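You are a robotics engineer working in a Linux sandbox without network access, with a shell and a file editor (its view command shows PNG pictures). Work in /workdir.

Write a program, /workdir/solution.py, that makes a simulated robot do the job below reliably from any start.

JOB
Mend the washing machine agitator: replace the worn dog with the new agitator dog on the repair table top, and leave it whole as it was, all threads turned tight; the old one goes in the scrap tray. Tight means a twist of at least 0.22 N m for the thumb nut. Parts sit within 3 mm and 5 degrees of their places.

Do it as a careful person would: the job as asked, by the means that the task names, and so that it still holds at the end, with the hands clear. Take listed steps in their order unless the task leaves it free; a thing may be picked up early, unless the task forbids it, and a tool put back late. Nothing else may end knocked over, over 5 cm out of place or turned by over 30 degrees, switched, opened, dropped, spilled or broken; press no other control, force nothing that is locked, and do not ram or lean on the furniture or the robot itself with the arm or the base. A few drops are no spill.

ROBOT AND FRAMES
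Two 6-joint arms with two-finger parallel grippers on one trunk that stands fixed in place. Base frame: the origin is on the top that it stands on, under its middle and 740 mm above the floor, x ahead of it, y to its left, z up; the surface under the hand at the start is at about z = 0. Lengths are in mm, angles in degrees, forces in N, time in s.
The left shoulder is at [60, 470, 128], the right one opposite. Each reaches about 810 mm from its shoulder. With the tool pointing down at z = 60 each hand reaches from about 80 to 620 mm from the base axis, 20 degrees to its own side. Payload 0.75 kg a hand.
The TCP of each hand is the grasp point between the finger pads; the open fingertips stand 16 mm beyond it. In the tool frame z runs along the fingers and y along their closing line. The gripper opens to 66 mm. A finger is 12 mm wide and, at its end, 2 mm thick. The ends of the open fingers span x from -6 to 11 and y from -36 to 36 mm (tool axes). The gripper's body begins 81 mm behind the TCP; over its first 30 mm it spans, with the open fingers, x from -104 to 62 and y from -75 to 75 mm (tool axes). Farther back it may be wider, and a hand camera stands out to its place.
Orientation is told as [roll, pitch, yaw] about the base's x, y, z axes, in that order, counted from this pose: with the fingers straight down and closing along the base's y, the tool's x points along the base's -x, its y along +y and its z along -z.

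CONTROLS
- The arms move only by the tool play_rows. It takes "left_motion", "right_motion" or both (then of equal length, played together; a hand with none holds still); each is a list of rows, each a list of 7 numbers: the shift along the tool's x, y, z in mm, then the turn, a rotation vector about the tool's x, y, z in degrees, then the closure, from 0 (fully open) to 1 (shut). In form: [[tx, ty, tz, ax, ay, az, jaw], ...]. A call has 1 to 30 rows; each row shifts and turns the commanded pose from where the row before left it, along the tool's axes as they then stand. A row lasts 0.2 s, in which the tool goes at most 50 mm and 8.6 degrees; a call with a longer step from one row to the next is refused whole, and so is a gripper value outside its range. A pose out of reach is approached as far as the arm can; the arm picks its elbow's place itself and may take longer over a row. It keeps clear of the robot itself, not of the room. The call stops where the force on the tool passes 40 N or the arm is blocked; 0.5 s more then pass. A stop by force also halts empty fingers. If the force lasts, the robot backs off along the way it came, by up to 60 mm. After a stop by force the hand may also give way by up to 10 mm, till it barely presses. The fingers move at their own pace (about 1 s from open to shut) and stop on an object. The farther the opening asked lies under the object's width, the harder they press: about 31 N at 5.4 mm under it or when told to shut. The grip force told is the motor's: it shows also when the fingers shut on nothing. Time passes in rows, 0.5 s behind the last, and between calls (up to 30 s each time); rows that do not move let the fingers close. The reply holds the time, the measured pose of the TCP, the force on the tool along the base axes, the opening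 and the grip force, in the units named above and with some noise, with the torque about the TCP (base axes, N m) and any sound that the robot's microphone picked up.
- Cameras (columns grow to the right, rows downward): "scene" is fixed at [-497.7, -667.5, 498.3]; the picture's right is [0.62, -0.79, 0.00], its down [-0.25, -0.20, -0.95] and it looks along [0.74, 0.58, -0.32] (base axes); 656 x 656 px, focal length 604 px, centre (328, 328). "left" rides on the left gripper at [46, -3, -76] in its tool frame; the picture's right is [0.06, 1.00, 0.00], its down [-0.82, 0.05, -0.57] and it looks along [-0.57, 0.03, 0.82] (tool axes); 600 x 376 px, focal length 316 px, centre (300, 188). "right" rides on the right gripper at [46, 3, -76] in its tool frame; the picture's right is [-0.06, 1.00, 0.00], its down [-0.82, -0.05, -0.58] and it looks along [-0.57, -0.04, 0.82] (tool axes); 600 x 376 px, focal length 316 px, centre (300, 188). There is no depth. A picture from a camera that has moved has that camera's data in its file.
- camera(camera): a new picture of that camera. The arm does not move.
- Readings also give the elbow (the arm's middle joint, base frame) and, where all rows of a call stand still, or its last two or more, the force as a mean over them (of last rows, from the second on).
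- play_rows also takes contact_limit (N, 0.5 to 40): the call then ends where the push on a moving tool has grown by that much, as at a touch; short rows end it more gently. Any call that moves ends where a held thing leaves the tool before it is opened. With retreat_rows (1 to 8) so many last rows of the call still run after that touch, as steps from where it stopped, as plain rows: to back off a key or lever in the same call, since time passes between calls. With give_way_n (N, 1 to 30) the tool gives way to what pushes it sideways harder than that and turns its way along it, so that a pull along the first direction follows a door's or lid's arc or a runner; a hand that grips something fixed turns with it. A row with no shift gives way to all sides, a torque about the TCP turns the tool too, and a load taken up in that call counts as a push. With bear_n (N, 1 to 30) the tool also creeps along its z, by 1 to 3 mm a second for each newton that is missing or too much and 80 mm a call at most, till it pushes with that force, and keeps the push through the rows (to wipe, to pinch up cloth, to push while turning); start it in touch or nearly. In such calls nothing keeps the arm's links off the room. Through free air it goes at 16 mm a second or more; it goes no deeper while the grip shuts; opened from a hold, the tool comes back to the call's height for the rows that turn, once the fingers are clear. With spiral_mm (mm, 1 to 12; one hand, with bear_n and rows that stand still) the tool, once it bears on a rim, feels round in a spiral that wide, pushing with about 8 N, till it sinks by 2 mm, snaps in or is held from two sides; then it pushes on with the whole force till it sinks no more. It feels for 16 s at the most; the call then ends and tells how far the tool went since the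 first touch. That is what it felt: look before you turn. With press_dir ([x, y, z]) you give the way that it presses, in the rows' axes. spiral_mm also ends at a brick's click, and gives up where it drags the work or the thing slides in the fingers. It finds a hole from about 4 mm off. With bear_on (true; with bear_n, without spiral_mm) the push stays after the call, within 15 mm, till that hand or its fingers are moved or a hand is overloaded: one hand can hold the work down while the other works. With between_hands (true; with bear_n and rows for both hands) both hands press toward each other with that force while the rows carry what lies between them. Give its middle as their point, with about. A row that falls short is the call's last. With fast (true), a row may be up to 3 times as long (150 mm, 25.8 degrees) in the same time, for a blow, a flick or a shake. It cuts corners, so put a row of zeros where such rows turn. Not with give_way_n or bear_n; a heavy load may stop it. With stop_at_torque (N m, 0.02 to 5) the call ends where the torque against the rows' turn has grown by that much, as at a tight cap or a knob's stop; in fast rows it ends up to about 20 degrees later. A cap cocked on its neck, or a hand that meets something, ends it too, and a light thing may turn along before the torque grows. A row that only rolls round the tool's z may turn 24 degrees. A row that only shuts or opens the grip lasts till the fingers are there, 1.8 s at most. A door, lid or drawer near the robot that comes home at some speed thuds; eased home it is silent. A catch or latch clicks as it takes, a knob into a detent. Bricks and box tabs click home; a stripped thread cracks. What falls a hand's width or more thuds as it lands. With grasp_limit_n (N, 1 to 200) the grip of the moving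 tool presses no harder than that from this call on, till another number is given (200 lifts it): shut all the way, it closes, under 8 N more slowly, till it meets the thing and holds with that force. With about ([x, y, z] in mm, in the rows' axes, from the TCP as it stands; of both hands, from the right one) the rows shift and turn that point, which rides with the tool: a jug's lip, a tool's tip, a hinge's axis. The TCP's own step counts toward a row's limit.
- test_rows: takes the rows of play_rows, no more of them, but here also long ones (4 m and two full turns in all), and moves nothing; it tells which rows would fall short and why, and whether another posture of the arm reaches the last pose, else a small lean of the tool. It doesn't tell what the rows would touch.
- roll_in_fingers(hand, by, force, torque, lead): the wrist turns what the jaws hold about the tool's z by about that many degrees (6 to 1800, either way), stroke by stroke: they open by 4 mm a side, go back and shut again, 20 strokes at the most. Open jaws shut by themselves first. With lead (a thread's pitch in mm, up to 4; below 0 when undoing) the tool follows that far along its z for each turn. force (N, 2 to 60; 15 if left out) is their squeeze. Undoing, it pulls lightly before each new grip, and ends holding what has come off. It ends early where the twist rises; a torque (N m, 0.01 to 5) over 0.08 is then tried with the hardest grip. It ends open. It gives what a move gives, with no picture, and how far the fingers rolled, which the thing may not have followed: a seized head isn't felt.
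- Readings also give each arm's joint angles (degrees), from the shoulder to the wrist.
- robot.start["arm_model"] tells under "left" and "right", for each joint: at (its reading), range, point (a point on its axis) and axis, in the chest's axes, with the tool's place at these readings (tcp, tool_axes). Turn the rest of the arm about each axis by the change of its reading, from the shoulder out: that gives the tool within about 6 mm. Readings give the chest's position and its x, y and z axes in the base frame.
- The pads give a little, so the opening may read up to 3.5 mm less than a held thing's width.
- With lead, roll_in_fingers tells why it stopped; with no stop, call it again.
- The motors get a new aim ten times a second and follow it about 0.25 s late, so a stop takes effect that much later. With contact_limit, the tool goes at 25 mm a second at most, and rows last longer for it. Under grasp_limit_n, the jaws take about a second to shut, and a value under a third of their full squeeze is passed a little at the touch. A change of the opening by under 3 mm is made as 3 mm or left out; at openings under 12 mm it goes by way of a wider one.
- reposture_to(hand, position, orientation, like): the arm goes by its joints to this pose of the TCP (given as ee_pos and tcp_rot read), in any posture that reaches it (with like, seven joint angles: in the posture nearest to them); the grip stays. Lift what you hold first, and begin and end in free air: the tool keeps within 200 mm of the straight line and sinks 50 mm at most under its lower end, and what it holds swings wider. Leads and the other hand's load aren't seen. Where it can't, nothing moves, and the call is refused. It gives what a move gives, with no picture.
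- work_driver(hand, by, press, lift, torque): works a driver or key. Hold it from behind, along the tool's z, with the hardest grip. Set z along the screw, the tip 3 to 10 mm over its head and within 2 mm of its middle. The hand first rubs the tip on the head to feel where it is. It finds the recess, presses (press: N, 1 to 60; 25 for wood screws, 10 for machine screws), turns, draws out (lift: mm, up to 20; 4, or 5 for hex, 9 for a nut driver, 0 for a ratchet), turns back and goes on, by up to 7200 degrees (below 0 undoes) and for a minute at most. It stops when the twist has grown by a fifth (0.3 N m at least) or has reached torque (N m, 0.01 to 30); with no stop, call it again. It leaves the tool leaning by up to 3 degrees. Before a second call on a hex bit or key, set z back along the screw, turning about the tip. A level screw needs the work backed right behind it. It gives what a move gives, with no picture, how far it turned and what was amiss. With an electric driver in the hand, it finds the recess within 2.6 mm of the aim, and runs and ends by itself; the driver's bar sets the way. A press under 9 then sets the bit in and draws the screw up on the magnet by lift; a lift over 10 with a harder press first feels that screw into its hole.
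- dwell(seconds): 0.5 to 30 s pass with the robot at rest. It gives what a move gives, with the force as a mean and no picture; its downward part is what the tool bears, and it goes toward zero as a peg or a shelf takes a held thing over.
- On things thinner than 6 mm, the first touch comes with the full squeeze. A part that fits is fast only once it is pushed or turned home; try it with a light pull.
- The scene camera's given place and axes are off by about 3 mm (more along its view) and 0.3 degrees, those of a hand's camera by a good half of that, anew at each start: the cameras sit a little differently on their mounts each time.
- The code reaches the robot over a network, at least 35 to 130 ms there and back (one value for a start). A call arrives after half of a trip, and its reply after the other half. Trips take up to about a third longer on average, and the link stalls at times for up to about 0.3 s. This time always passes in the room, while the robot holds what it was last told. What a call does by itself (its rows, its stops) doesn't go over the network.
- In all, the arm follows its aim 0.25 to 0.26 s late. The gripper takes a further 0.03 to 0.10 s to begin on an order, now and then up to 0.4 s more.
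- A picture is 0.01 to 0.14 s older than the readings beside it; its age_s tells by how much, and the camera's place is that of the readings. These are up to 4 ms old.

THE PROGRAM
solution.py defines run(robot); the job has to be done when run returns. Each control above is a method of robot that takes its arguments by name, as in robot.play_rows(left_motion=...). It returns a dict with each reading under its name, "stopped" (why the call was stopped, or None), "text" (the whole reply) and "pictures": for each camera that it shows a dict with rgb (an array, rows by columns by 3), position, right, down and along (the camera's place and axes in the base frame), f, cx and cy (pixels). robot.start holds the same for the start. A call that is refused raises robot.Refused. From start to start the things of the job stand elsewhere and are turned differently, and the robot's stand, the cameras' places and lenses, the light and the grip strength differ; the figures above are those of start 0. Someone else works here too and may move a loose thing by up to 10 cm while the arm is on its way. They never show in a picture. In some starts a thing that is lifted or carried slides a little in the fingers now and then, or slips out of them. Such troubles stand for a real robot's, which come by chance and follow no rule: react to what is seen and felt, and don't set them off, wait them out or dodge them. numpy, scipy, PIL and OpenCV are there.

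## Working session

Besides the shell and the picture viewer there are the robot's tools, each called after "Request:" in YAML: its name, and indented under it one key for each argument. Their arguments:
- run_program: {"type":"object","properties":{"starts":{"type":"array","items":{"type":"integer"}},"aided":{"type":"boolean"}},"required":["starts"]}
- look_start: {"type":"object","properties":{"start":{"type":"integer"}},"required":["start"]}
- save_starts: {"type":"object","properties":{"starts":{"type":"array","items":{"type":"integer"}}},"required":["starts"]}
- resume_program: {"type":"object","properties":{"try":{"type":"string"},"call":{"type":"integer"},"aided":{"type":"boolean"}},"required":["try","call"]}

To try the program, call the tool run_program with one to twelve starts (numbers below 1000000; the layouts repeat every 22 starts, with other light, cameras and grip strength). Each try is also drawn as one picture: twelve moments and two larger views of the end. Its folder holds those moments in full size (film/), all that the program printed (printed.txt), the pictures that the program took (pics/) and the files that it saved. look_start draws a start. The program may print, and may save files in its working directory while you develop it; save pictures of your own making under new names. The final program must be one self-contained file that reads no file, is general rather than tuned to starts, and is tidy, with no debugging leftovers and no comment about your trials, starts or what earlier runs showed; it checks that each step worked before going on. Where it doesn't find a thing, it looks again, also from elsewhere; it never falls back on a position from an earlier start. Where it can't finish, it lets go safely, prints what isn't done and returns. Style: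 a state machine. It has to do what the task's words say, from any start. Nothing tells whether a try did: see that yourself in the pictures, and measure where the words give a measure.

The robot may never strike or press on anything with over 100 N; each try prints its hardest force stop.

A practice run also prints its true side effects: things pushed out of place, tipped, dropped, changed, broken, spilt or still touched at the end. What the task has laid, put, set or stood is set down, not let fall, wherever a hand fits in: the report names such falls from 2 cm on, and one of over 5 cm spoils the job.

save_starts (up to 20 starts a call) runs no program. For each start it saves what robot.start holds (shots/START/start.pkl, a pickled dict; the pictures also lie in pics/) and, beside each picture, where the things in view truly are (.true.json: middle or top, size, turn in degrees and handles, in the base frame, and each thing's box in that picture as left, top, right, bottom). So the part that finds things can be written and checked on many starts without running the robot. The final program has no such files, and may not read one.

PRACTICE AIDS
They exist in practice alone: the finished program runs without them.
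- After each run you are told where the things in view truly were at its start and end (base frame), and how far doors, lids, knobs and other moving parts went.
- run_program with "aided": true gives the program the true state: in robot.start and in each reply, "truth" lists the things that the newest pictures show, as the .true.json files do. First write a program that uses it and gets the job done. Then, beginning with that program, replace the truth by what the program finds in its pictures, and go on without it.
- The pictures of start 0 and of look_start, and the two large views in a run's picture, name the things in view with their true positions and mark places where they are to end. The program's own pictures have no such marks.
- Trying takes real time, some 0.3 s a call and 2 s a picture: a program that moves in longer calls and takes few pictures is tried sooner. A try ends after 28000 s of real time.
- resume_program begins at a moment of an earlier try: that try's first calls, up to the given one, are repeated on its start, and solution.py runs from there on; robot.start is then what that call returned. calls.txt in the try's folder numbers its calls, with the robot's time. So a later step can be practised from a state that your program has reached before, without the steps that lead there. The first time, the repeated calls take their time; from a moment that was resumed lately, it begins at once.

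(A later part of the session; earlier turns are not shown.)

```bash
cd /workdir && cat src/j_job.py
```

```text
# ---------------------------------------------------------------- the job

class State(enum.Enum):
    CALIBRATE = 'find the agitator'
    SURVEY = 'find the other things on the table'
    CUP_OFF = 'take off the cup'
    SLIDE_OUT = 'slide the agitator to where a hand can work on it'
    NUT_OFF = 'unscrew the nut'
    RETAINER_OFF = 'take off the retainer'
    SLEEVE_OFF = 'take off the sleeve'
    DOG_OUT = 'put the worn dog in the scrap tray'
    DOG_IN = 'set in the new dog'
    SLEEVE_ON = 'put on the sleeve'
    RETAINER_ON = 'put on the retainer'
    NUT_ON = 'screw the nut tight'
    CUP_ON = 'press on the cup'
    SLIDE_BACK = 'slide the agitator back'
    DONE = 'take the hands clear'


class Job(Fitter):
    """The state machine. After a mishap the things are found again, and the same state is entered afresh."""

    def __init__(self, robot):
        super().__init__(robot)
        self.state, self.views, self.doubtful = State.CALIBRATE, [], []
        self.worker = self.home = self.workplace = None
        room = self.room
        self.machine = {  # state: what it does, and the next state
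            State.CALIBRATE: (self.calibrate, State.SURVEY),
            State.SURVEY: (self.survey, State.CUP_OFF),
            State.CUP_OFF: (lambda: self.take_off(room.cup), State.SLIDE_OUT),
            State.SLIDE_OUT: (self.slide_out, State.NUT_OFF),
            State.NUT_OFF: (self.unscrew, State.RETAINER_OFF),
            State.RETAINER_OFF: (lambda: self.take_off(room.retainer), State.SLEEVE_OFF),
            State.SLEEVE_OFF: (lambda: self.take_off(room.sleeve), State.DOG_OUT),
            State.DOG_OUT: (self.scrap_dog, State.DOG_IN),
            State.DOG_IN: (lambda: self.put_on(room.new_dog), State.SLEEVE_ON),
            State.SLEEVE_ON: (lambda: self.put_on(room.sleeve), State.RETAINER_ON),
            State.RETAINER_ON: (lambda: self.put_on(room.retainer), State.NUT_ON),
            State.NUT_ON: (self.screw_on, State.CUP_ON),
            State.CUP_ON: (self.press_on, State.SLIDE_BACK),
            State.SLIDE_BACK: (lambda: self.slide(room.cup, self.home), State.DONE)}

    def run(self):
        mishaps = collections.Counter()
        while self.state is not State.DONE and mishaps[self.state] < 6:
            action, following = self.machine[self.state]
            try:
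                if self.doubtful:
                    self.recover()
                action()
                self.state = following
            except (Failure, self.arms[0].robot.Refused) as trouble:
                print(f'While trying to {self.state.value}: {trouble}.')
                mishaps[self.state] += 1
                missed = trouble.thing if isinstance(trouble, Lost) else self.agitator
                for thing in (*(arm.load for arm in self.arms), missed):
                    if self.worker and thing and thing not in self.doubtful:
                        self.doubtful.append(thing)
        self.withdraw()
        undone = [state.value for state in list(State)[list(State).index(self.state):-1]]
        print('Not done: ' + '; '.join(undone) + '.' if undone else 'The agitator is mended.')

    def withdraw(self):
        for step, arm in itertools.product((self.free, self.rest), self.arms):
            with contextlib.suppress(Failure, arm.robot.Refused):
                step(arm)

    def recover(self):
        """Frees the hands, and finds again each thing whose place is in doubt."""
        for arm in self.arms:
            self.free(arm)
        while self.doubtful:
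            thing = self.doubtful[-1]
            near = isinstance(thing, Part) and apart(self.room.place_of(thing), self.agitator.pose) < 130
            if not (near and self.search_agitator(thing)):
                self.locate(thing)
            if thing not in (self.room.worn_dog, *self.agitator.parts):
                self.stand_up(thing)
            self.doubtful.pop()

    def calibrate(self):
        views = [view for arm in self.arms for view in self.sweep(arm)]
        self.guess(self.agitator, CUP.at(self.room.cup.seat), views)
        self.calibration.stands.append(self.agitator.pose)
        self.learn(views)
        for view in views:
            view.place()
        self.room.note_table(views)
        self.guess(self.room.leaflet, LEAFLET, views)
        for arm in self.arms[::-1]:
            views += self.circle_agitator(arm, 4, 320)
        for view in views:
            view.place()
        self.views, self.home = views, self.agitator.pose

    def survey(self):
        room = self.room
        self.views += self.locate(room.leaflet, self.views)
        self.trace(room.leaflet, self.views)
        for thing in (room.tray, room.new_dog):
            self.views += self.locate(thing, self.views)
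        poses, scores = room.seek(room.box, BOX, self.views)  # it is as red as the nut, and stands in the way
        room.box.pose = poses[scores.argmax()] if scores.max() > 0.2 else None
        room.note_clutter(self.views)
        self.worker, self.workplace = room.workplace(self.arms)
        self.views.clear()

    def take_off(self, part):
        """A part that has fallen on the way is also brought to its berth, or as near as a hand can."""
        def plan():
            return self.room.plan(self.arms, part, *self.room.parking(part, part.berth, 400))

        def astray():
            with contextlib.suppress(Blocked):
                return apart(plan().goal, part.pose) > 60

        if part in self.agitator.parts or self.room.in_lane(part, part.pose) or astray():
            self.put_aside(self.take(part, plan))

    def slide_out(self):
        """The hand that is to work there is calibrated once more, in the postures of that work."""
        arm, nut, home = self.worker, self.room.nut, self.calibration.stands[0]
        self.slide(nut, self.workplace)
        self.calibration.stands.append(upright(*self.agitator.pose[:2, 3]))
        arm.grip(WIDEST)
        self.circle_agitator(arm, 2, 260)
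        for roll in (-140, -50, 50, 140):
            self.travel(arm, shift(z=90) @ self.agitator.pose @ nut.seat @ inv(self.nut_hold(arm, roll).hold))
            self.learn([arm.look()])
        self.home = shift(*offset(self.calibration.stands[0], home)[:2]) @ self.home

    def unscrew(self):
        """Near the thread's end, a light pull after each stroke tells whether the nut has come off."""
        arm, nut = self.worker, self.room.nut
        if nut not in self.agitator.parts:
            self.take_off(nut)
            return
        self.approach(nut, lambda: self.nut_hold(arm, 150))
        for stroke in range(14):
            self.turn_nut(arm, -150 - arm.joints[5], 0 if stroke else 4)
            if (nut.seat[2, 3] > NUT_LOOSE - 0.3 or stroke > 7) and self.lift(arm):
                self.put_aside(arm)
                return
            self.regrip_nut(arm, 150)
        raise Failure('the nut does not come off')

    def face_pocket(self):
        """Turns the model of the carrier till its first pocket is the one that holds no new dog. The round parts are
        to come back as they stood."""
        arm, room, agitator = self.worker, self.room, self.agitator
        self.travel(arm, agitator.pose @ shift(z=NUT_DOWN + 60) @ inv(self.nut_hold(arm, 0).hold) @ shift(15))
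        arm.grip(WIDEST)
        view = self.inspect(arm, agitator)
        yellow = [view.colour(NEW_DOG, pose[None], pose)[0] for pose in agitator.pose @ POCKETS]
        agitator.pose = agitator.pose @ turn(2, 90 * np.argmin(yellow))
        if min(yellow) > 0 or not self.sight(view, agitator, agitator.pose, 6, turned=4):
            raise Lost(agitator, 'does not show which dog is to be changed')
        for part in (room.sleeve, room.retainer, room.cup):
            part.seat = upright(0, 0, part.seat[2, 3], -yaw_of(agitator.pose))

    def scrap_dog(self):
        room, dog = self.room, self.room.worn_dog
        if dog in self.agitator.parts:
            self.face_pocket()
        while room.support(dog) is not room.tray:
            arm = self.fetch(dog, room.scrap, room.tray)
            above = shift(z=[55, 25, 0]) @ room.hover(room.plan([arm], dog, *room.scrap(), room.tray).goal, arm.hold)
            self.travel(arm, above[np.argmax(arm.leeway(arm.solve(above)) > 0)])
            self.inspect(arm, room.tray)
            self.set_down(arm, room.plan([arm], dog, *room.scrap(), room.tray).goal)

    def bring(self, part):
        """Measures the agitator while the hand is empty, then fetches the part."""
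        arm = self.worker
        tool = self.agitator.pose @ part.seat @ inv(self.room.seating(arm, part).hold)
        self.travel(arm, shift(z=245 - tool[2, 3]) @ tool)
        self.inspect(arm, self.agitator)
        return self.fetch(part, lambda: ((self.agitator.pose @ part.seat)[None], 0), self.agitator)

    def check_seat(self, arm, part, within):
        height = self.gauge(self.inspect(arm, self.agitator), part)
        if height is None or height > within:
            raise Lost(part, 'is not on its seat')

    def put_on(self, part):
        if part not in self.agitator.parts:
            if isinstance(part, Dog):
                self.face_pocket()
            arm = self.bring(part)
            self.insert(arm, part, 2.7)
            self.release(arm)
            self.check_seat(arm, part, 3)

    def screw_on(self):
        """When the nut is down the twist rises; the hand then bears on it, so that the base stays, and turns on."""
        arm, nut = self.worker, self.room.nut
        if nut in self.agitator.parts:
            self.approach(nut, lambda: self.nut_hold(arm, 0))
        else:
            nut.seat = shift(z=NUT_LOOSE)
            nut.seat = shift(z=NUT_LOOSE + self.insert(self.bring(nut), nut, 9))
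        for _ in range(16):
            stopped = self.turn_nut(arm, 112 - arm.joints[5], 1.2, step=12, stop_at_torque=0.15)
            if stopped and nut.seat[2, 3] < NUT_DOWN + 2 and self.tighten_nut(arm):
                nut.seat = shift(z=NUT_DOWN)
                self.release(arm)
                return
            self.regrip_nut(arm, -160)
        raise Failure('the nut does not get tight')

    def press_on(self):
        cup = self.room.cup
        if cup in self.agitator.parts:
            arm = self.approach(cup, lambda: self.room.seating(self.worker, cup))
        else:
            arm = self.bring(cup)
            self.insert(arm, cup, 9)
        self.press_cup(arm)
        self.release(arm)
        self.check_seat(arm, cup, 3 if arm.sound == 'snap' else 0.8)


def run(robot):
    Job(robot).run()
```

```bash
cd /workdir && ls runs/068_start518 | head -20; ls runs/068_start518/pics | wc -l; cat runs/068_start518/printed.txt | head -40; cat tools/hooks.py; cat tmp/sn.py; cat tmp/ld.py
```

```text
calls.txt
film
film.png
fits
out.txt
pics
printed.txt
snap_0_CALIBRATE.pkl
snap_110_CUP_OFF.pkl
snap_126_CUP_OFF.pkl
snap_146_CUP_OFF.pkl
snap_157_CUP_OFF.pkl
snap_168_CUP_OFF.pkl
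snap_45_SURVEY.pkl
snap_54_CUP_OFF.pkl
solution.py
views.pkl
122
While trying to take off the cup: the cup has left the fingers.
While trying to take off the cup: the cup is not where it was.
While trying to take off the cup: the cup is not where it was.
While trying to take off the cup: the cup is not where it was.
While trying to take off the cup: the cup is not where it was.
While trying to take off the cup: the cup is not where it was.
Not done: take off the cup; slide the agitator to where a hand can work on it; unscrew the nut; take off the retainer; take off the sleeve; put the worn dog in the scrap tray; set in the new dog; put on the sleeve; put on the retainer; screw the nut tight; press on the cup; slide the agitator back.
import resource, pickle, time, os, traceback, sys
np.set_printoptions(precision=2, suppress=True, linewidth=200)
_S = dict(calls=0, t=0., truth={}, pics=0, depth=0, t0=time.time(), views=[], fit=None)
_out = open('out.txt', 'w'); os.makedirs('fits', exist_ok=True)
NAMES = {'agitator': 'agitator base', 'new dog': 'agitator dog', 'cup': 'softener cup', 'nut': 'thumb nut', 'retainer': 'retainer plate', 'sleeve': 'auger sleeve', 'scrap tray': 'scrap tray', 'leaflet': 'leaflet'}
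def log(*a): print(f"[{_S['calls']} t{_S['t']:.0f} r{time.time()-_S['t0']:.0f}]" + ' ' * _S['depth'], *a, file=_out, flush=True)
def P(p): return 'None' if p is None else f"({p[0,3]:.1f},{p[1,3]:.1f},{p[2,3]:.1f}|{yaw_of(p):.1f},{min(tilt_of(p),180-tilt_of(p)):.1f})"
def true_of(name):
    for k, o in _S['truth'].items():
        if 'centre' in o and (k == NAMES.get(name) or (name == 'worn dog' and 'worn' in k)): return f"T({o['centre'][0]:.0f},{o['centre'][1]:.0f},{o['foot_top_z'][0]:.0f}|{o['yaw']:.0f},{o['tilt']})"
    return ''
class Proxy:
    def __init__(s, r): s.r, s.start, s.Refused = r, r.start, r.Refused
    def __getattr__(s, n):
        def f(**k):
            r = getattr(s.r, n)(**k); _S['calls'] += 1; _S['t'] = r.get('t', _S['t'])
            if n == 'camera': _S['truth'] = {o['name']: o for o in r.get('truth') or []}; _S['pic'] = r['pictures'][k['camera']]
            for line in r['text'].split('\n'):
                if 'heard' in line or 'stopped' in line or 'reach' in line: log('>>', line[:200])
            return r
        return f
def wrap(cls, name, after=None):
    f = getattr(cls, name)
    def g(self, *a, **k):
        d = ' '.join(getattr(x, 'name', None) or getattr(x, 'side', None) or (P(x) if np.shape(x) == (4, 4) else f'{x:.1f}' if isinstance(x, (int, float)) else '') for x in a if not isinstance(x, (list, tuple)))
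        if not after: log(name, d)
        _S['depth'] += 1
        try: r = f(self, *a, **k)
        finally: _S['depth'] -= 1
        if after: log(name, d, '->', after(self, r, *a))
        return r
    setattr(cls, name, g)
def overlay(tag):
    if not _S['fit']: return ''
    v, shape, fit, blockers = _S['fit']; _S['fit'] = None; n = f"{v.number:03d}_{tag.replace(' ', '')}"
    im = cv2.resize(v.rgb, None, fx=2, fy=2, interpolation=cv2.INTER_CUBIC)
    if fit.pose is not None:
        for p in v.pixels(v.edges(shape, fit.pose, blockers)[0], fit.pose): cv2.circle(im, tuple(int(x) for x in np.round(((p + .5) * 2 - .5) * 16)), 12, (255, 0, 255), -1, cv2.LINE_AA, 4)
    im = np.ascontiguousarray(im[::-1, ::-1, ::-1]); cv2.putText(im, n, (6, 30), 0, 1, (0, 255, 0), 2); cv2.imwrite(f'fits/{n}.jpg', im)
    return f'#{v.number} e{fit.edges:.2f} c{fit.colour:.2f} all{_S.pop("all", "")}'
_refine = View.refine
def refine(self, shape, pose, expected, slack, blockers=(), *a, **k):
    fit = _refine(self, shape, pose, expected, slack, blockers, *a, **k); b = _S['fit']
    _S.setdefault('all', []).append(round(float(fit.edges), 2))
    if not b or b[0] is not self or fit.edges + fit.colour / 4 > b[2].edges + b[2].colour / 4: _S['fit'] = (self, shape, fit, blockers)
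    return fit
View.refine = refine
_look = Arm.look
def look(self):
    v = _look(self); v.number = len(_S['views']); pic = dict(_S['pic']); pic['rgb'] = cv2.imencode('.png', pic['rgb'])[1]
    _S['views'].append(dict(side=self.side, pic=pic, gap=self.gap, errors=self.errors.copy(), mount=self.mount, wood=self.wood, truth=_S['truth'], load=self.load and self.load.name, hold=self.hold, call=_S['calls'],
                            things={t.name: t.pose for t in JOB.room.standing()}, parts={p.name: p.seat for p in JOB.agitator.parts}))
    return v
Arm.look = look
wrap(Scout, 'sight', lambda s, r, v, t, *a: f"{r} {P(t.pose)} {true_of(t.name)} {overlay(t.name)}")
wrap(Scout, 'gauge', lambda s, r, v, t: f"{r if r is None else round(r, 2)} seat {t.seat[2,3]:.1f} {true_of(t.name)} {overlay('gauge' + t.name)}")
_behold = Scout.behold
def behold(self, arm):
    before = arm.hold
    try: return _behold(self, arm)
    finally: log('behold', arm.load.name, 'change', offset(arm.hold, before), 'hold', arm.hold[:3, 3], P(arm.pose @ arm.hold), true_of(arm.load.name), overlay('held' + arm.load.name))
Scout.behold = behold
wrap(Calibration, 'add', lambda s, r, v, sh: f"{r} {v.arm.side} {P(s.stands[-1])} {true_of('agitator')} {overlay('cal')} " + (str(v.arm.errors[:9]) if r else ''))
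wrap(Scout, 'fly', lambda s, r, a, g: f"miss {offset(a.pose, g)[:3]} q {a.joints.round()}")
wrap(Arm, 'lower', lambda s, r, *a: f"{r:.1f} at {P(s.pose)} F {s.lift}")
wrap(Arm, 'settle', lambda s, r, g, *a: f"{offset(s.pose, g)}")
wrap(Arm, 'grip', lambda s, r, *a: f"{s.gap} {P(s.pose)}")
wrap(Fitter, 'turn_nut', lambda s, r, a, *k: f"{r} j6 {a.joints[5]:.0f} tq {a.torque} F {a.lift} {P(a.pose)} seat {s.room.nut.seat[2,3]:.1f}")
wrap(Fitter, 'press_cup', lambda s, r, a: f"F {a.lift} {P(a.pose @ a.hold)}")
wrap(Arm, 'pull', lambda s, r, *a: f"{r} F {s.lift} {P(s.pose)}")
wrap(Room, 'workplace', lambda s, r, *a: f"{r[0].side} {P(r[1])} " + ' '.join(p.name + P(p.berth) for p in s.agitator.parts) + ' box' + P(s.box.pose))
for _n in ('calibrate', 'survey', 'slide_out', 'take_off', 'unscrew', 'scrap_dog', 'put_on', 'screw_on', 'press_on', 'recover', 'withdraw'): wrap(Job, _n)
for _n in ('slide', 'insert', 'set_down', 'approach', 'lift', 'release'): wrap(Fitter, _n)
wrap(Scout, 'locate'); wrap(Scout, 'trace', lambda s, r, t, v: f'{P(t.pose)} {true_of(t.name)}'); wrap(Fitter, 'draw_cup', lambda s, r, a: f'{a.sound} F {a.lift} {P(a.pose)}'); wrap(Scout, 'search_agitator'); wrap(Scout, 'hunt', lambda s, r, t, v: f"{r} {P(t.pose)} {true_of(t.name)} {overlay('hunt' + t.name)}")
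wrap(Fitter, 'tighten_nut', lambda s, r, a: f'{r} j6 {a.joints[5]:.0f} tq {a.torque} F {a.lift}')
_print = print
def print(*a, **k):
    if 'file' not in k: log('!!', *a)
    _print(*a, **k)
def things(job):
    r = job.room
    return {t.name: t for t in (r.agitator, r.tray, r.leaflet, r.box, r.cup, r.nut, r.retainer, r.sleeve, r.worn_dog, r.new_dog)}
def snapshot(job):
    d = dict(state=job.state.name, arms=[{k: (v and v.name if k == 'load' else v) for k, v in vars(a).items() if k != 'robot'} for a in job.arms],
             things={n: {k: v for k, v in vars(t).items() if k in ('pose', 'seat', 'berth')} for n, t in things(job).items()},
             parts=[p.name for p in job.agitator.parts], clutter=job.room.clutter, stands=job.calibration.stands,
             sightings=[(s.arm.side, *s[1:]) for s in job.calibration.sightings], worker=job.worker and job.worker.side,
             home=job.home, workplace=job.workplace, lane=job.room.lane, wall=job.room.wall, table=job.room.table, start={k: {a: b for a, b in v.items() if a != 'rgb'} for k, v in _S['start'].items()})
    pickle.dump(d, open(f"snap_{_S['calls']}_{job.state.name}.pkl", 'wb'))
def restore(robot, run, call, lost=None):
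    import glob
    d = pickle.load(open(glob.glob(f'/workdir/runs/{run}/snap_{call}_*.pkl')[0], 'rb'))
    robot.start = dict(robot.start, pictures=d['start']); job = Job(robot); T = things(job); A = {a.side: a for a in job.arms}
    for a, v in zip(job.arms, d['arms']): vars(a).update(v); a.load = T.get(v['load'])
    for n, v in d['things'].items(): vars(T[n]).update(v)
    job.agitator.parts[:] = [T[n] for n in d['parts']]; job.room.clutter = d['clutter']; job.calibration.stands = d['stands']
    job.calibration.sightings = [Sighting(A[s[0]], *s[1:]) for s in d['sightings']]
    job.worker, job.home, job.workplace, job.state = A.get(d['worker']), d['home'], d['workplace'], State[d['state']]; job.room.wall, job.room.table, job.room.lane = d['wall'], d['table'], d['lane']
    _S['calls'] = call
    if lost:
        name, pose, _S['calls'] = lost; t = T[name]; t.pose = pose; job.doubtful = [t]
        if t in job.agitator.parts: job.agitator.parts.remove(t)
        for a in job.arms: a.note(robot.start); a.resume(); a.load = None; a.closure = float(np.clip(1 - a.gap / 66, 0, 1))
    return job
RESUME = None; STOP = None
class Halt(BaseException): pass
def run(robot):
    global JOB
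    try:
        robot = Proxy(robot)
        JOB = restore(robot, *RESUME) if RESUME else Job(robot); _S['start'] = robot.start['pictures']
        def entered(action):
            def f():
                log('STATE', JOB.state.name, f'cpu {time.process_time():.0f}', 'mem', resource.getrusage(0).ru_maxrss // 1024); snapshot(JOB)
                if JOB.state.name == STOP: raise Halt
                action()
            return f
        JOB.machine = {k: (entered(a), n) for k, (a, n) in JOB.machine.items()}
        JOB.run()
    except Halt: pass
    except Exception: log(traceback.format_exc()); _print(traceback.format_exc()[-600:])
    finally: log('end', f'cpu {time.process_time():.0f}', 'mem', resource.getrusage(0).ru_maxrss // 1024); pickle.dump(_S['views'], open('views.pkl', 'wb'))
exec(open('/workdir/tmp/ld.py').read())
import time
def load(run, call=None, state=None):
    fs=sorted(glob.glob(f'/workdir/runs/{run}/snap_{call if call is not None else "*"}_{state or "*"}.pkl'),key=lambda f:int(f.split('snap_')[1].split('_')[0]))
    d=pickle.load(open(fs[0],'rb')); R=Room(); T={t.name:t for t in (R.cup,R.nut,R.retainer,R.sleeve,R.worn_dog,R.new_dog,R.agitator,R.tray,R.leaflet,R.box)}
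    arms=[]
    for v in d['arms']:
        a=Arm.__new__(Arm); a.shunned=[]; vars(a).update(v); a.load=T.get(v['load']); arms.append(a)
    for n,v in d['things'].items():
        for k in ('pose','seat'):
            if k in v: setattr(T[n],k,v[k])
    R.agitator.parts[:]=[T[n] for n in d['parts']]; R.clutter=d['clutter']
    if 'wall' in d: R.wall,R.table=d['wall'],d['table']
    else: R.note_table([view_of(run,n,14+8) for n in range(12)])
    return R,arms,d
def xy(p): return 'None' if p is None else f"({p[0,3]:.0f},{p[1,3]:.0f},{yaw_of(p):.0f})"
exec(open('/workdir/tools/dev.py').read())
class FakeArm(Arm):
    def __init__(s, d):
        s.side=d['side']; s.sign=1 if s.side=='left' else -1; s.shoulder=shift(60,470*s.sign,128)
        s.errors=d['errors']; s.mount=d['mount']; s.wood=d['wood']; s.gap=d['gap']; s.load=None; s.hold=d['hold']
_V={}
def views_of(run):
    if run not in _V: _V[run]=pickle.load(open(f'/workdir/runs/{run}/views.pkl','rb'))
    return _V[run]
def view_of(run,n,like=None):
    V=views_of(run); d=dict(V[n])
    if like is not None:
        o=[x for x in V[:like+1 or None] if x['side']==d['side']][-1]; d['errors']=o['errors']; d['wood']=o['wood']
    pic=dict(d['pic']); pic['rgb']=cv2.imdecode(pic['rgb'],1)
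    v=View(FakeArm(d),pic); v.d=d; v.number=n
    return v
```

```bash
cd /workdir && cat src/a_geometry.py src/c_shapes.py src/d_vision.py
```

```text
"""Replace the worn dog of a washing machine agitator.

The arms calibrate themselves on the agitator, slide it to where a hand can work straight down on it, take it
apart, change the dog, put it together and slide it back. Lengths are in mm and angles in degrees.
"""
import collections
import contextlib
import copy
import enum
import functools
import itertools
import re

import cv2
import numpy as np
from scipy.optimize import least_squares
from scipy.spatial import cKDTree
from scipy.spatial.transform import Rotation

inv, norm = np.linalg.inv, np.linalg.norm


class Failure(Exception):
    """The job cannot go on."""


class Blocked(Failure):
    """An arm cannot get where it is to go."""


class Lost(Failure):
    """A thing is not where it should be."""

    def __init__(self, thing, trouble):
        super().__init__(f'the {thing.name} {trouble}')
        self.thing = thing


# ---------------------------------------------------------------- poses (4 x 4 matrices, or stacks of them)

def shift(x=0., y=0., z=0.):
    place = np.stack(np.broadcast_arrays(x, y, z), -1)
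    pose = np.zeros(place.shape[:-1] + (4, 4)) + np.eye(4)
    pose[..., :3, 3] = place
    return pose


def turn(axis, angle):
    angle, i, j = np.radians(angle), (axis + 1) % 3, (axis + 2) % 3
    pose = np.zeros(np.shape(angle) + (4, 4)) + np.eye(4)
    pose[..., i, i] = pose[..., j, j] = np.cos(angle)
    pose[..., j, i], pose[..., i, j] = np.sin(angle), -np.sin(angle)
    return pose


def twist(step):
    """The pose made of a shift and a rotation vector."""
    step = np.array(step, float)
    pose = shift(step[..., 0], step[..., 1], step[..., 2])
    pose[..., :3, :3] = Rotation.from_rotvec(step[..., 3:], degrees=True).as_matrix()
    return pose


def untwist(pose):
    return np.concatenate([pose[..., :3, 3], Rotation.from_matrix(pose[..., :3, :3]).as_rotvec(degrees=True)], -1)


def nudge(pose, step):
    """The pose shifted along the base axes and turned about its own origin."""
    moved = twist(step) @ pose
    moved[..., :3, 3] = pose[:3, 3] + np.asarray(step)[..., :3]
    return moved


def offset(pose, origin):
    """The step that nudges origin onto pose."""
    return np.concatenate([(pose - origin)[..., :3, 3], untwist(pose @ inv(origin))[..., 3:]], -1)


def carry(pose, points):
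    return np.asarray(points) @ np.swapaxes(pose[..., :3, :3], -1, -2) + pose[..., None, :3, 3]


def upright(x, y, z=0., yaw=0.):
    return shift(x, y, z) @ turn(2, yaw)


def yaw_of(pose):
    return np.degrees(np.arctan2(-pose[..., 0, 1], pose[..., 1, 1]))


def tilt_of(pose):
    return np.degrees(np.arccos(np.clip(pose[..., 2, 2], -1, 1)))


def aloft(pose):
    """Whether a part in that pose is too high to rest on the table."""
    return pose[..., 2, 3] > 90 - 45 * pose[..., 2, 2].clip(0)


def lies(pose):
    """Whether a thing in that pose has fallen over, leans, or has come to rest on top of something."""
    return (tilt_of(pose) > 10) | aloft(pose)


def settled(pose):
    """The pose of a thing at rest: unless it lies, it stands straight."""
    return pose if lies(pose) else upright(*pose[:3, 3], yaw_of(pose))


def apart(pose, other):
    return norm(pose[..., :2, 3] - other[..., :2, 3], axis=-1)


def ramp(value, zero, one):
    return np.clip((value - zero) / (one - zero), 0, 1)


def lattice(*axes):
    """All combinations of the values on the axes, one to a row."""
    return np.stack(np.meshgrid(*axes, indexing='ij'), -1).reshape(-1, len(axes)).astype(float)


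def span(reach, step):
    return np.arange(-int(reach / step), int(reach / step) + 1) * step


def spread(rows, count):
    """At most count of the rows, evenly picked."""
    return rows[np.linspace(0, len(rows) - 1, min(len(rows), count)).astype(int)]


def shifts(across, step, up=0., rise=1.):
    """A grid of steps without a turn."""
    return lattice(span(across, step), span(across, step), span(up, rise), [0], [0], [0])
# ---------------------------------------------------------------- shapes of the parts

WOOD, PALE, SLATE, BLUE, RED, YELLOW, BROWN, STEEL = range(8)


class Shape:
    """What a camera sees of a thing: points on its edges (with their directions), points on its skin (with their
    colours), and the rings (inner and outer radius, bottom, top) and boxes that hide what lies behind them."""

    def __init__(self, edges=(), skin=(), rings=(), boxes=()):
        self.edges, self.skin = np.reshape(edges, (-1, 6)), np.reshape(skin, (-1, 4))
        self.rings, self.boxes = np.reshape(rings, (-1, 4)), list(boxes)

    def __add__(self, other):
        return Shape(np.r_[self.edges, other.edges], np.r_[self.skin, other.skin], np.r_[self.rings, other.rings],
                     self.boxes + other.boxes)

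    def at(self, pose):
        """The shape moved within its assembly; rings stay on the axis."""
        edges = np.c_[carry(pose, self.edges[:, :3]), self.edges[:, 3:] @ pose[:3, :3].T]
        return Shape(edges, np.c_[carry(pose, self.skin[:, :3]), self.skin[:, 3]],
                     self.rings + np.array([0, 0, 1, 1]) * pose[2, 3],
                     [(inward @ inv(pose), low, high) for inward, low, high in self.boxes])

    def hides(self, points, eye, skin=0.5):
        ray = eye - points + 1e-6
        hidden = np.zeros(len(points), bool)
        nearest = -(points[:, :2] * ray[:, :2]).sum(1) / (ray[:, :2] ** 2).sum(1)

        def radius(t):
            return norm(points[:, :2] + t[:, None] * ray[:, :2], axis=1)

        for inner, outer, bottom, top in self.rings:
            enter, leave = np.sort(np.clip(([[bottom + skin], [top - skin]] - points[:, 2]) / ray[:, 2], 0, 1), 0)
            hidden |= ((leave > enter) & (radius(np.clip(nearest, enter, leave)) < outer - skin)
                       & (np.maximum(radius(enter), radius(leave)) > inner + skin))
        for inward, low, high in self.boxes:
            ends = (np.array([low + skin, high - skin])[:, None] - carry(inward, points)) / (ray @ inward[:3, :3].T)
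            hidden |= ends.max(0).min(1).clip(None, 1) > ends.min(0).max(1).clip(0)
        return hidden

    def distance(self, points):
        """How far the points lie outside the rings and boxes."""
        radius, z = np.hypot(points[..., 0], points[..., 1]), points[..., 2]
        gaps = [np.stack([radius - outer, z - top, bottom - 10 - z]) for _, outer, bottom, top in self.rings]
        for inward, low, high in self.boxes:
            inside = carry(inward, points)
            gaps.append(np.moveaxis(np.maximum(low - inside, inside - high), -1, 0))
        return np.min([norm(gap.clip(0), axis=0) + gap.max(0).clip(None, 0) for gap in gaps], 0)

    def outline(self, eye):
        """The edges, with the lines along which the eye grazes the round sides."""
        edges, bearing = [self.edges], np.arctan2(eye[1], eye[0])
        for _, radius, bottom, top in self.rings:
            if top - bottom > 10 and norm(eye[:2]) > 1.2 * radius:
                for angle in bearing + np.array([-1, 1]) * np.arccos(radius / norm(eye[:2])):
                    x, y = radius * np.cos(angle), radius * np.sin(angle)
                    edges.append(lines((x, y, bottom), (x, y, top), step=3).edges)
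        return np.vstack(edges)


def circle(radius, z, step=2.5):
    angle = np.linspace(0, 2 * np.pi, int(np.clip(2 * np.pi * radius / step, 16, 160)), endpoint=False)
    cos, sin = np.cos(angle), np.sin(angle)
    return np.c_[radius * cos, radius * sin, z + 0 * cos, -sin, cos, 0 * cos]


def lines(*corners, step=1.5):
    edges = []
    for start, end in zip(np.array(corners[:-1], float), np.array(corners[1:], float)):
        length = norm(end - start)
        count = int(np.clip(round(length / step), 1, 20))
        edges += [[*(start + (end - start) * (i + 0.5) / count), *(end - start) / length] for i in range(count)]
    return Shape(edges)


def painted(tone, points):
    return Shape(skin=np.c_[points[:, :3], np.full(len(points), tone)])


def lathe(tone, rings, circles):
    """A round part: its solid rings, and the circles (radius, height) that show as edges."""
    skin = []
    for inner, outer, bottom, top in rings:
        rim = min(2., (outer - inner) / 2)
        skin += [circle(radius, top, 12) for radius in (inner + rim, outer - rim)]
        skin += [circle(outer, z, 12) for z in np.arange(bottom + 3, top - 2, 12)]
    return Shape(np.vstack([circle(*c) for c in circles]), rings=rings) + painted(tone, np.vstack(skin))


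def block(x, y, bottom, top):
    """A solid box between the bounds on x and y."""
    return Shape(boxes=[(np.eye(4), np.array([x[0], y[0], bottom]), np.array([x[1], y[1], top]))])


def frame(x, y, z):
    """The edges of a level rectangle."""
    return lines(*[(x[i], y[j], z) for i, j in ((0, 0), (1, 0), (1, 1), (0, 1), (0, 0))])


def dog(tone, tooth):
    """Its three teeth point along x."""
    teeth = [corner for y in (-9, -3, 3) for corner in ((5.7, y), (5.7 + tooth, y + 5))]
    skin = lattice(np.linspace(-6.9, 5.6, 5), np.linspace(-8.9, 8.9, 6), np.linspace(1, 21.9, 6))
    return sum([lines(*[(x, y, 22) for x, y in [(-7, -9), *teeth, (5.7, 9), (-7, 9), (-7, -9)]]),
                frame((-7, 5.7), (-9, 9), 0), block((5.7, 4.7 + tooth), (-9, 9), 7.5, 9.5),
                *[lines((x, y, 7.5), (x, y, 22), step=2.5) for x, y in teeth[1:]],
                *[lines((-7, y, 0), (-7, y, 22), step=2.5) for y in (-9, 9)]],
               block((-7, 5.7), (-9, 9), 0, 22) + painted(tone, skin))


def fourfold(shape):
    return sum((shape.at(turn(2, angle)) for angle in (90, 180, 270)), shape)


CUP = lathe(BLUE, [(38, 42, 0, 51.5), (0, 38, 20, 41.4), (0, 15.2, 41.4, 70), (0, 12, 70, 73)],
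            [(42, 51.4), (38, 51.8), (15.2, 69.9), (12.1, 73), (15.2, 41.4), (42, 0)])
NUT = lathe(RED, [(4.1, 16.5, 3, 18), (4.1, 8.8, 0, 3)],
            [(16.5, 17.7), (4.1, 17.8), (16.5, 3), (8.8, 3), (8.8, 0), (4.1, 0)])
RETAINER = lathe(SLATE, [(4.4, 45, 0, 5.2), (32.9, 37.1, 5.2, 12), (4.4, 20.1, 5.2, 20)],
                 [(45, 5.2), (32.9, 12.7), (37.1, 11.2), (20.1, 20), (4.35, 20)])
SLEEVE = lathe(PALE, [(15.8, 24, 81, 96), (15.8, 45, 70, 80.5), (41, 45, 0, 70)],
               [(24, 96), (15.8, 96), (43, 81.6), (45, 79.3), (45, 0)])
NEW_DOG, WORN_DOG = dog(YELLOW, 4.3), dog(BROWN, 1.3)
BASE = lathe(PALE, [(0, 110, 0, 6), (0, 47, 6, 55), (40, 48, 55, 60), (0, 40.4, 60, 107)],
             [(110, 6), (110, 0), (48, 60), (48, 55)])
STUD = Shape(rings=[(0, 5.5, 112, 156), (0, 4, 156, 189), (0, 3, 189, 210)])
DISC = lathe(SLATE, [(0, 38.4, 107, 112)], [(38.4, 112)])
POCKET = (lines((8, -9.9, 5.7), (-8, -9.9, 5.7), (-8, 9.9, 5.7), (8, 9.9, 5.7))
          + lines((8, -12.6, 5.7), (-10.7, -12.6, 5.7), (-10.7, 12.6, 5.7), (8, 12.6, 5.7))
          + frame((8, 10.4), (-10, 10), 4))
POCKETS = upright(0, 0, 112, np.arange(4) * 90) @ shift(27.35)
CARRIER = sum((NEW_DOG.at(pocket) for pocket in POCKETS[1:]), DISC + STUD + fourfold(POCKET.at(POCKETS[0])))
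TRAY = (frame((-64.7, 64.7), (-49.7, 49.7), 21) + frame((-62, 62), (-47, 47), 21.5) + block((-58, 58), (-43, 43), 0, 3)
        + painted(STEEL, lattice(span(48, 12), span(33, 11), [4]))
        + painted(WOOD, np.vstack([lattice(span(60, 20), [-75, 75], [0]), lattice([-90, 90], span(40, 20), [0])])))
BOARD = (frame((-210, 210), (0, 295), 0) + block((-210, 210), (0, 295), -60, 0)
         + painted(PALE, lattice(span(195, 39), np.linspace(12, 280, 8), [0])))
LEAFLET = (BOARD.at(shift(y=-96) @ turn(0, 64))
           + painted(WOOD, lattice(span(200, 40), [-112, -135], [0]))
           + painted(WOOD, lattice([-260, -230, 230, 260], [-90, -60, -30], [0])))
BOX = Shape(rings=[(0, 72, 0, 90)]) + painted(RED, lattice(span(45, 15), span(20, 20), [5, 78]))
FIXTURES = [(Shape(rings=[(0, 48, 0, 75)]) + block((-22, 22), (-22, 22), 0, 900).at(shift(z=70) @ turn(1, -17)),
             shift()), *[(Shape(rings=[(0, 105, 0, 25), (0, 70, 0, 90)]), shift(60, y)) for y in (-470, 470)]]
# ---------------------------------------------------------------- finding shapes in pictures

class Fit(collections.namedtuple('Fit', 'pose edges colour information', defaults=(None, 0., -1., None))):
    """With the share of the edges that were found, the colours' agreement, and the information on the pose."""

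    @property
    def good(self):
        return self.edges > 0.4 and self.edges + max(self.colour, -0.2) > 0.6

    @property
    def merit(self):
        return self.edges + self.colour / 4


# How well a pixel suits each tone, from its warmth, redness and lightness beyond those of the table top.
TONES = {
    WOOD: lambda warm, red, light: ramp(warm, -0.26, -0.02) * ramp(warm, 0.45, 0.3) * ramp(red, 0.22, 0.14),
    PALE: lambda warm, red, light: ramp(warm, -0.02, -0.26) * ramp(warm, -0.65, -0.45) * ramp(light, -1.1, -0.7),
    SLATE: lambda warm, red, light: ramp(warm, -0.25, -0.4) * ramp(warm, -1.2, -0.9) * ramp(light, 0.1, -0.15),
    BLUE: lambda warm, red, light: ramp(warm, -0.45, -0.7),
    RED: lambda warm, red, light: ramp(red - 0.6 * warm, 0.1, 0.22) * ramp(red, 0.08, 0.2),
    YELLOW: lambda warm, red, light: ramp(warm - 2.5 * red, 0.2, 0.38) * ramp(warm, 0.05, 0.22),
    BROWN: lambda warm, red, light: ramp(red, -0.1, 0.16) * ramp(red, 0.6, 0.45) * ramp(light, -0.1, -0.35),
    STEEL: lambda warm, red, light: ramp(warm, -0.02, -0.26) * ramp(warm, -0.7, -0.5) + ramp(red, 0.15, 0.3)}


def glaring(hues):
    """From 0 to 1, how near both red and green are to the end of their range."""
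    return ramp(hues[..., 1].clip(None, 0) + hues[..., 2], 5.51, 5.55)


class View:
    """A picture from a hand's camera. Its pose follows the arm's calibration."""

    def __init__(self, arm, picture):
        self.arm, self.rgb, self.gap = arm, picture['rgb'], arm.gap
        self.focal, self.centre = picture['f'], np.array([picture['cx'], picture['cy']]) - 0.5
        self.joints = posture(inv(arm.shoulder) @ camera_pose(picture) @ inv(arm.mount))
        self.place()
        burnt = cv2.erode(cv2.blur(self.rgb.min(2), (3, 3)), np.ones((3, 3))) > 244  # such white shows nothing
        self.inside = np.pad(np.float32(~burnt[4:-4, 4:-4]), 4)
        covered = np.zeros(self.rgb.shape[:2], np.uint8)
        for side in (1, -1):
            corners = self.pixels((FINGER + [0, arm.gap / 2, 0]) * [1, side, 1], self.tool)
            cv2.fillConvexPoly(covered, cv2.convexHull(corners.astype(np.int32)), 1)
        self.clear = self.inside * (1 - cv2.dilate(covered, np.ones((7, 7))))

    def place(self):
        self.tool = self.arm.tool(self.joints)
        self.pose = self.tool @ self.arm.eye

    def pixels(self, points, pose=np.eye(4)):
        seen = carry(inv(self.pose) @ pose, points)
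        return seen[..., :2] / np.maximum(seen[..., 2:], 1) * self.focal + self.centre

    @staticmethod
    def sample(image, pixels, method=cv2.INTER_LINEAR):
        pixels = np.clip(pixels, -9, 2000).astype(np.float32)
        return cv2.remap(image, pixels[..., 0], pixels[..., 1], method)

    def eye(self, pose):
        return (inv(pose) @ self.pose)[:3, 3]

    def grain(self, shape, pose):
        """The length of a pixel at the shape."""
        return norm(self.eye(pose) - shape.skin[:, :3].mean(0)) / self.focal

    @functools.lru_cache(2)
    def hues(self):
        red, green, blue = np.moveaxis(np.log(cv2.GaussianBlur(self.rgb.astype(np.float32), (0, 0), 1) + 6), -1, 0)
        return np.stack([red - blue, red - green, green], -1)

    @functools.lru_cache(8)
    def tone(self, tone):
        """From -1 to 1, how well each pixel suits the tone; 0 where it is covered, or dark and dull. In glare a pixel
        is warmer than it seems, or tells nothing if it is nearly white."""
        warm, red, light = np.moveaxis(self.hues() - self.arm.wood, -1, 0)
        glare, white = glaring(self.hues()), ramp(self.hues()[..., 0], 0.13, 0.07)
        known = np.maximum(ramp(light, -1.45, -1.05), ramp(abs(warm + 0.3), 0.35, 0.55)) * (1 - glare * white)
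        warm = warm - glare * warm.clip(None, 0)
        return (2 * np.minimum(TONES[tone](warm, red, light), 1) - 1) * known * self.clear

    @functools.lru_cache(4)
    def slopes(self, blur):
        """The products of the picture's slopes across and down."""
        if blur:
            return cv2.GaussianBlur(self.slopes(0), (0, 0), blur)
        level = cv2.GaussianBlur(np.sqrt(self.rgb.astype(np.float32) + 4) * 16, (0, 0), 0.7)
        level = 0.55 * level + 0.45 * level.mean(2, keepdims=True)
        across, down = (cv2.Scharr(level, -1, *order) / 32 for order in ((1, 0), (0, 1)))
        return np.stack([(across * across).mean(2), (across * down).mean(2), (down * down).mean(2)], -1)

    def contrast(self, pixels, normals, blur=0):
        """How steeply the picture changes along the normals, from 0 to 1."""
        method = cv2.INTER_LINEAR if blur else cv2.INTER_CUBIC
        xx, xy, yy = np.moveaxis(self.sample(self.slopes(blur), pixels, method), -1, 0)
        x, y = normals[..., 0], normals[..., 1]
        slope = np.sqrt(np.maximum(xx * x * x + 2 * xy * x * y + yy * y * y, 0))
        return slope / (slope + 4 * (1 + blur) ** 0.5)

    def open_to(self, points, pose, blockers):
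        """Which of the points no other shape hides."""
        seen = np.ones(len(points), bool)
        for shape, place in blockers:
            seen &= ~shape.hides(carry(inv(place) @ pose, points), self.eye(place), -0.5)
        return seen

    def edges(self, shape, pose, blockers=(), covered_too=False):
        """The points of the edges in view, and the edges' normals in the picture."""
        eye = self.eye(pose)
        edges = shape.outline(eye)
        pixels = self.pixels(edges[:, :3], pose)
        along = self.pixels(edges[:, :3] + edges[:, 3:], pose) - pixels
        seen = self.open_to(edges[:, :3], pose, blockers) & ~shape.hides(edges[:, :3], eye)
        between_fingers = abs(carry(inv(self.tool) @ pose, edges[:, :3])[:, 1]) < self.gap / 2 + 1.5
        seen &= covered_too | (self.sample(self.clear + self.inside, pixels[None])[0] > 1.9 - between_fingers)
        normals = along[:, ::-1] * [1, -1] / (norm(along, axis=1, keepdims=True) + 1e-9)
        return edges[seen, :3], normals[seen]

    def colour(self, shape, poses, like=None, blockers=(), mask=1):
        """For each pose, from -1 to 1, how well the skin's colours agree; what cannot be seen counts 0.
        Only that skin counts which faces the camera at the pose like."""
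        skin, total = shape.skin, np.zeros(len(poses))
        if like is not None:
            skin = skin[~shape.hides(skin[:, :3], self.eye(like)) & self.open_to(skin[:, :3], like, blockers)]
        tones, counts = np.unique(skin[:, 3], return_counts=True)
        for tone, share in zip(tones, counts ** 0.5 / sum(counts ** 0.5)):
            points = spread(skin[skin[:, 3] == tone, :3], 1 + int(120 * share))
            for first in range(0, len(poses), 4000):
                part = slice(first, first + 4000)
                total[part] += share * self.sample(self.tone(tone) * mask, self.pixels(points, poses[part])).mean(1)
        return total

    def scores(self, shape, poses, like, blur, blockers=()):
        """For each pose, how well edges and colours agree with the picture."""
        points, normals = (spread(rows, 240) for rows in self.edges(shape, like, blockers, covered_too=True))
        score = 0.15 * self.colour(shape, poses, like, blockers)
        for first in range(0, len(poses) if len(points) else 0, 4000):
            part = slice(first, first + 4000)
            pixels = self.pixels(points, poses[part])
            clear = self.sample(self.clear, pixels)
            score[part] += ((self.contrast(pixels, normals, blur) - 0.2) * clear).sum(1) / np.sqrt(
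                len(points) * np.maximum(clear.sum(1), 1))
        return score

    def search(self, shape, pose, steps, blur, blockers=(), yaws=(0,)):
        """The best of the poses that the turns and the steps lead to; the least turn if in doubt."""
        starts = nudge(pose, np.outer(yaws, np.eye(6)[5]))
        scores = np.array([self.scores(shape, nudge(start, steps), start, blur, blockers) - abs(yaw) / 3000
                           for start, yaw in zip(starts, yaws)])
        start, step = np.unravel_index(scores.argmax(), scores.shape)
        return nudge(starts[start], steps[step])

    def measure(self, pixels, normals, window):
        """How far along each normal the nearest clear edge lies, and its merit (0 where there is none)."""
        walk = span(window + 1, 0.5)
        profile = self.contrast(pixels[:, None] + normals[:, None] * walk[:, None], normals[:, None])
        before, here, after, walk = profile[:, :-2], profile[:, 1:-1], profile[:, 2:], walk[1:-1]
        merit = here * ((here >= before) & (here > after) & (here > 0.22)) * np.exp(-(walk / window) ** 2 / 2)
        peak = np.arange(len(pixels)), merit.argmax(1)
        bend = np.minimum(before - 2 * here + after, -1e-6)[peak]
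        return walk[peak[1]] + np.clip((before - after)[peak] / bend / 4, -0.5, 0.5), merit[peak]

    def refine(self, shape, pose, expected, slack, blockers=(), windows=(3, 2.5, 2, 1.5, 1.5), axes=np.eye(4)):
        """Draws the edges onto the picture's. slack is how far, along and about the axes, the pose may lie from the
        expected one."""
        prior = np.kron(np.eye(2), axes[:3, :3]) / slack
        prior = prior @ prior.T
        for window in windows:
            points, normals = self.edges(shape, pose, blockers)
            if len(points) < 25:
                return Fit()
            pixels = self.pixels(points, pose)
            miss, merit = self.measure(pixels, normals, window)
            rates = ((self.pixels(points, nudge(pose, np.eye(6) * 0.01)) - pixels) * normals).sum(2).T / 0.01
            step = np.zeros(6)
            for _ in range(4):
                trust = merit / (1 + ((miss - rates @ step) / (window / 3)) ** 2) * 400 / max(len(points), 100)
                information = rates.T @ (rates * trust[:, None])
                step = np.linalg.solve(information + prior, rates.T @ (trust * miss) - prior @ offset(pose, expected))
            pose = nudge(pose, step)
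        found = np.mean((merit > 0) & (abs(miss - rates @ step) < 0.9))
        return Fit(pose, found, self.colour(shape, pose[None], pose, blockers)[0], information)

    def find(self, shape, pose, reach, twirl, blockers):
        """Fits a shape that rests within reach of the pose, turned by twirl at most. Seen from the side, it may also
        be higher or lower than it should; fallen over, it may slope as well."""
        grain, height, eye = self.grain(shape, pose), pose[2, 3], (self.pose - pose)[:3, 3]
        step, sideways = max(reach / 6, 2 * grain), ramp(eye[2] / norm(eye), 0.6, 0.4)
        steps, slope = shifts(reach, step, 12 * sideways, step), 0.2 + lies(pose) * np.ptp(shape.skin[:, 2]) / 20
        pose = self.search(shape, pose, steps, step / grain / 2, blockers, span(twirl, 7.5))
        while step > 1.5 * grain:
            step, twirl = step / 2, min(twirl, 4)
            pose = self.search(shape, pose, shifts(3 * step, step, 2, 2), step / grain / 2, blockers, span(twirl, 2))
        expected = shift(z=height - pose[2, 3]) @ pose
        return self.refine(shape, pose, expected, (10, 10, 0.8 + slope + 5 * sideways, slope, slope, 0.02 + twirl),
                           blockers)

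    def backed(self, table):
        """Which pixels have the table behind them."""
        rows, columns = np.indices(self.clear.shape)
        rays = np.dstack([(np.dstack([columns, rows]) - self.centre) / self.focal, 0 * rows + 1]) @ self.pose[:3, :3].T
        ends = self.pose[:3, 3] - rays * self.pose[2, 3] / np.minimum(rays[..., 2:], -1e-6)
        return ((ends > table.min(0) - 10) & (ends < table.max(0) + 10)).all(-1)

    def shows(self, points, blockers):
        """Which of the points lie in the picture, with nothing in front of them."""
        return self.open_to(points, shift(), blockers) & (self.sample(self.clear, self.pixels(points)[None])[0] > 0.9)
```

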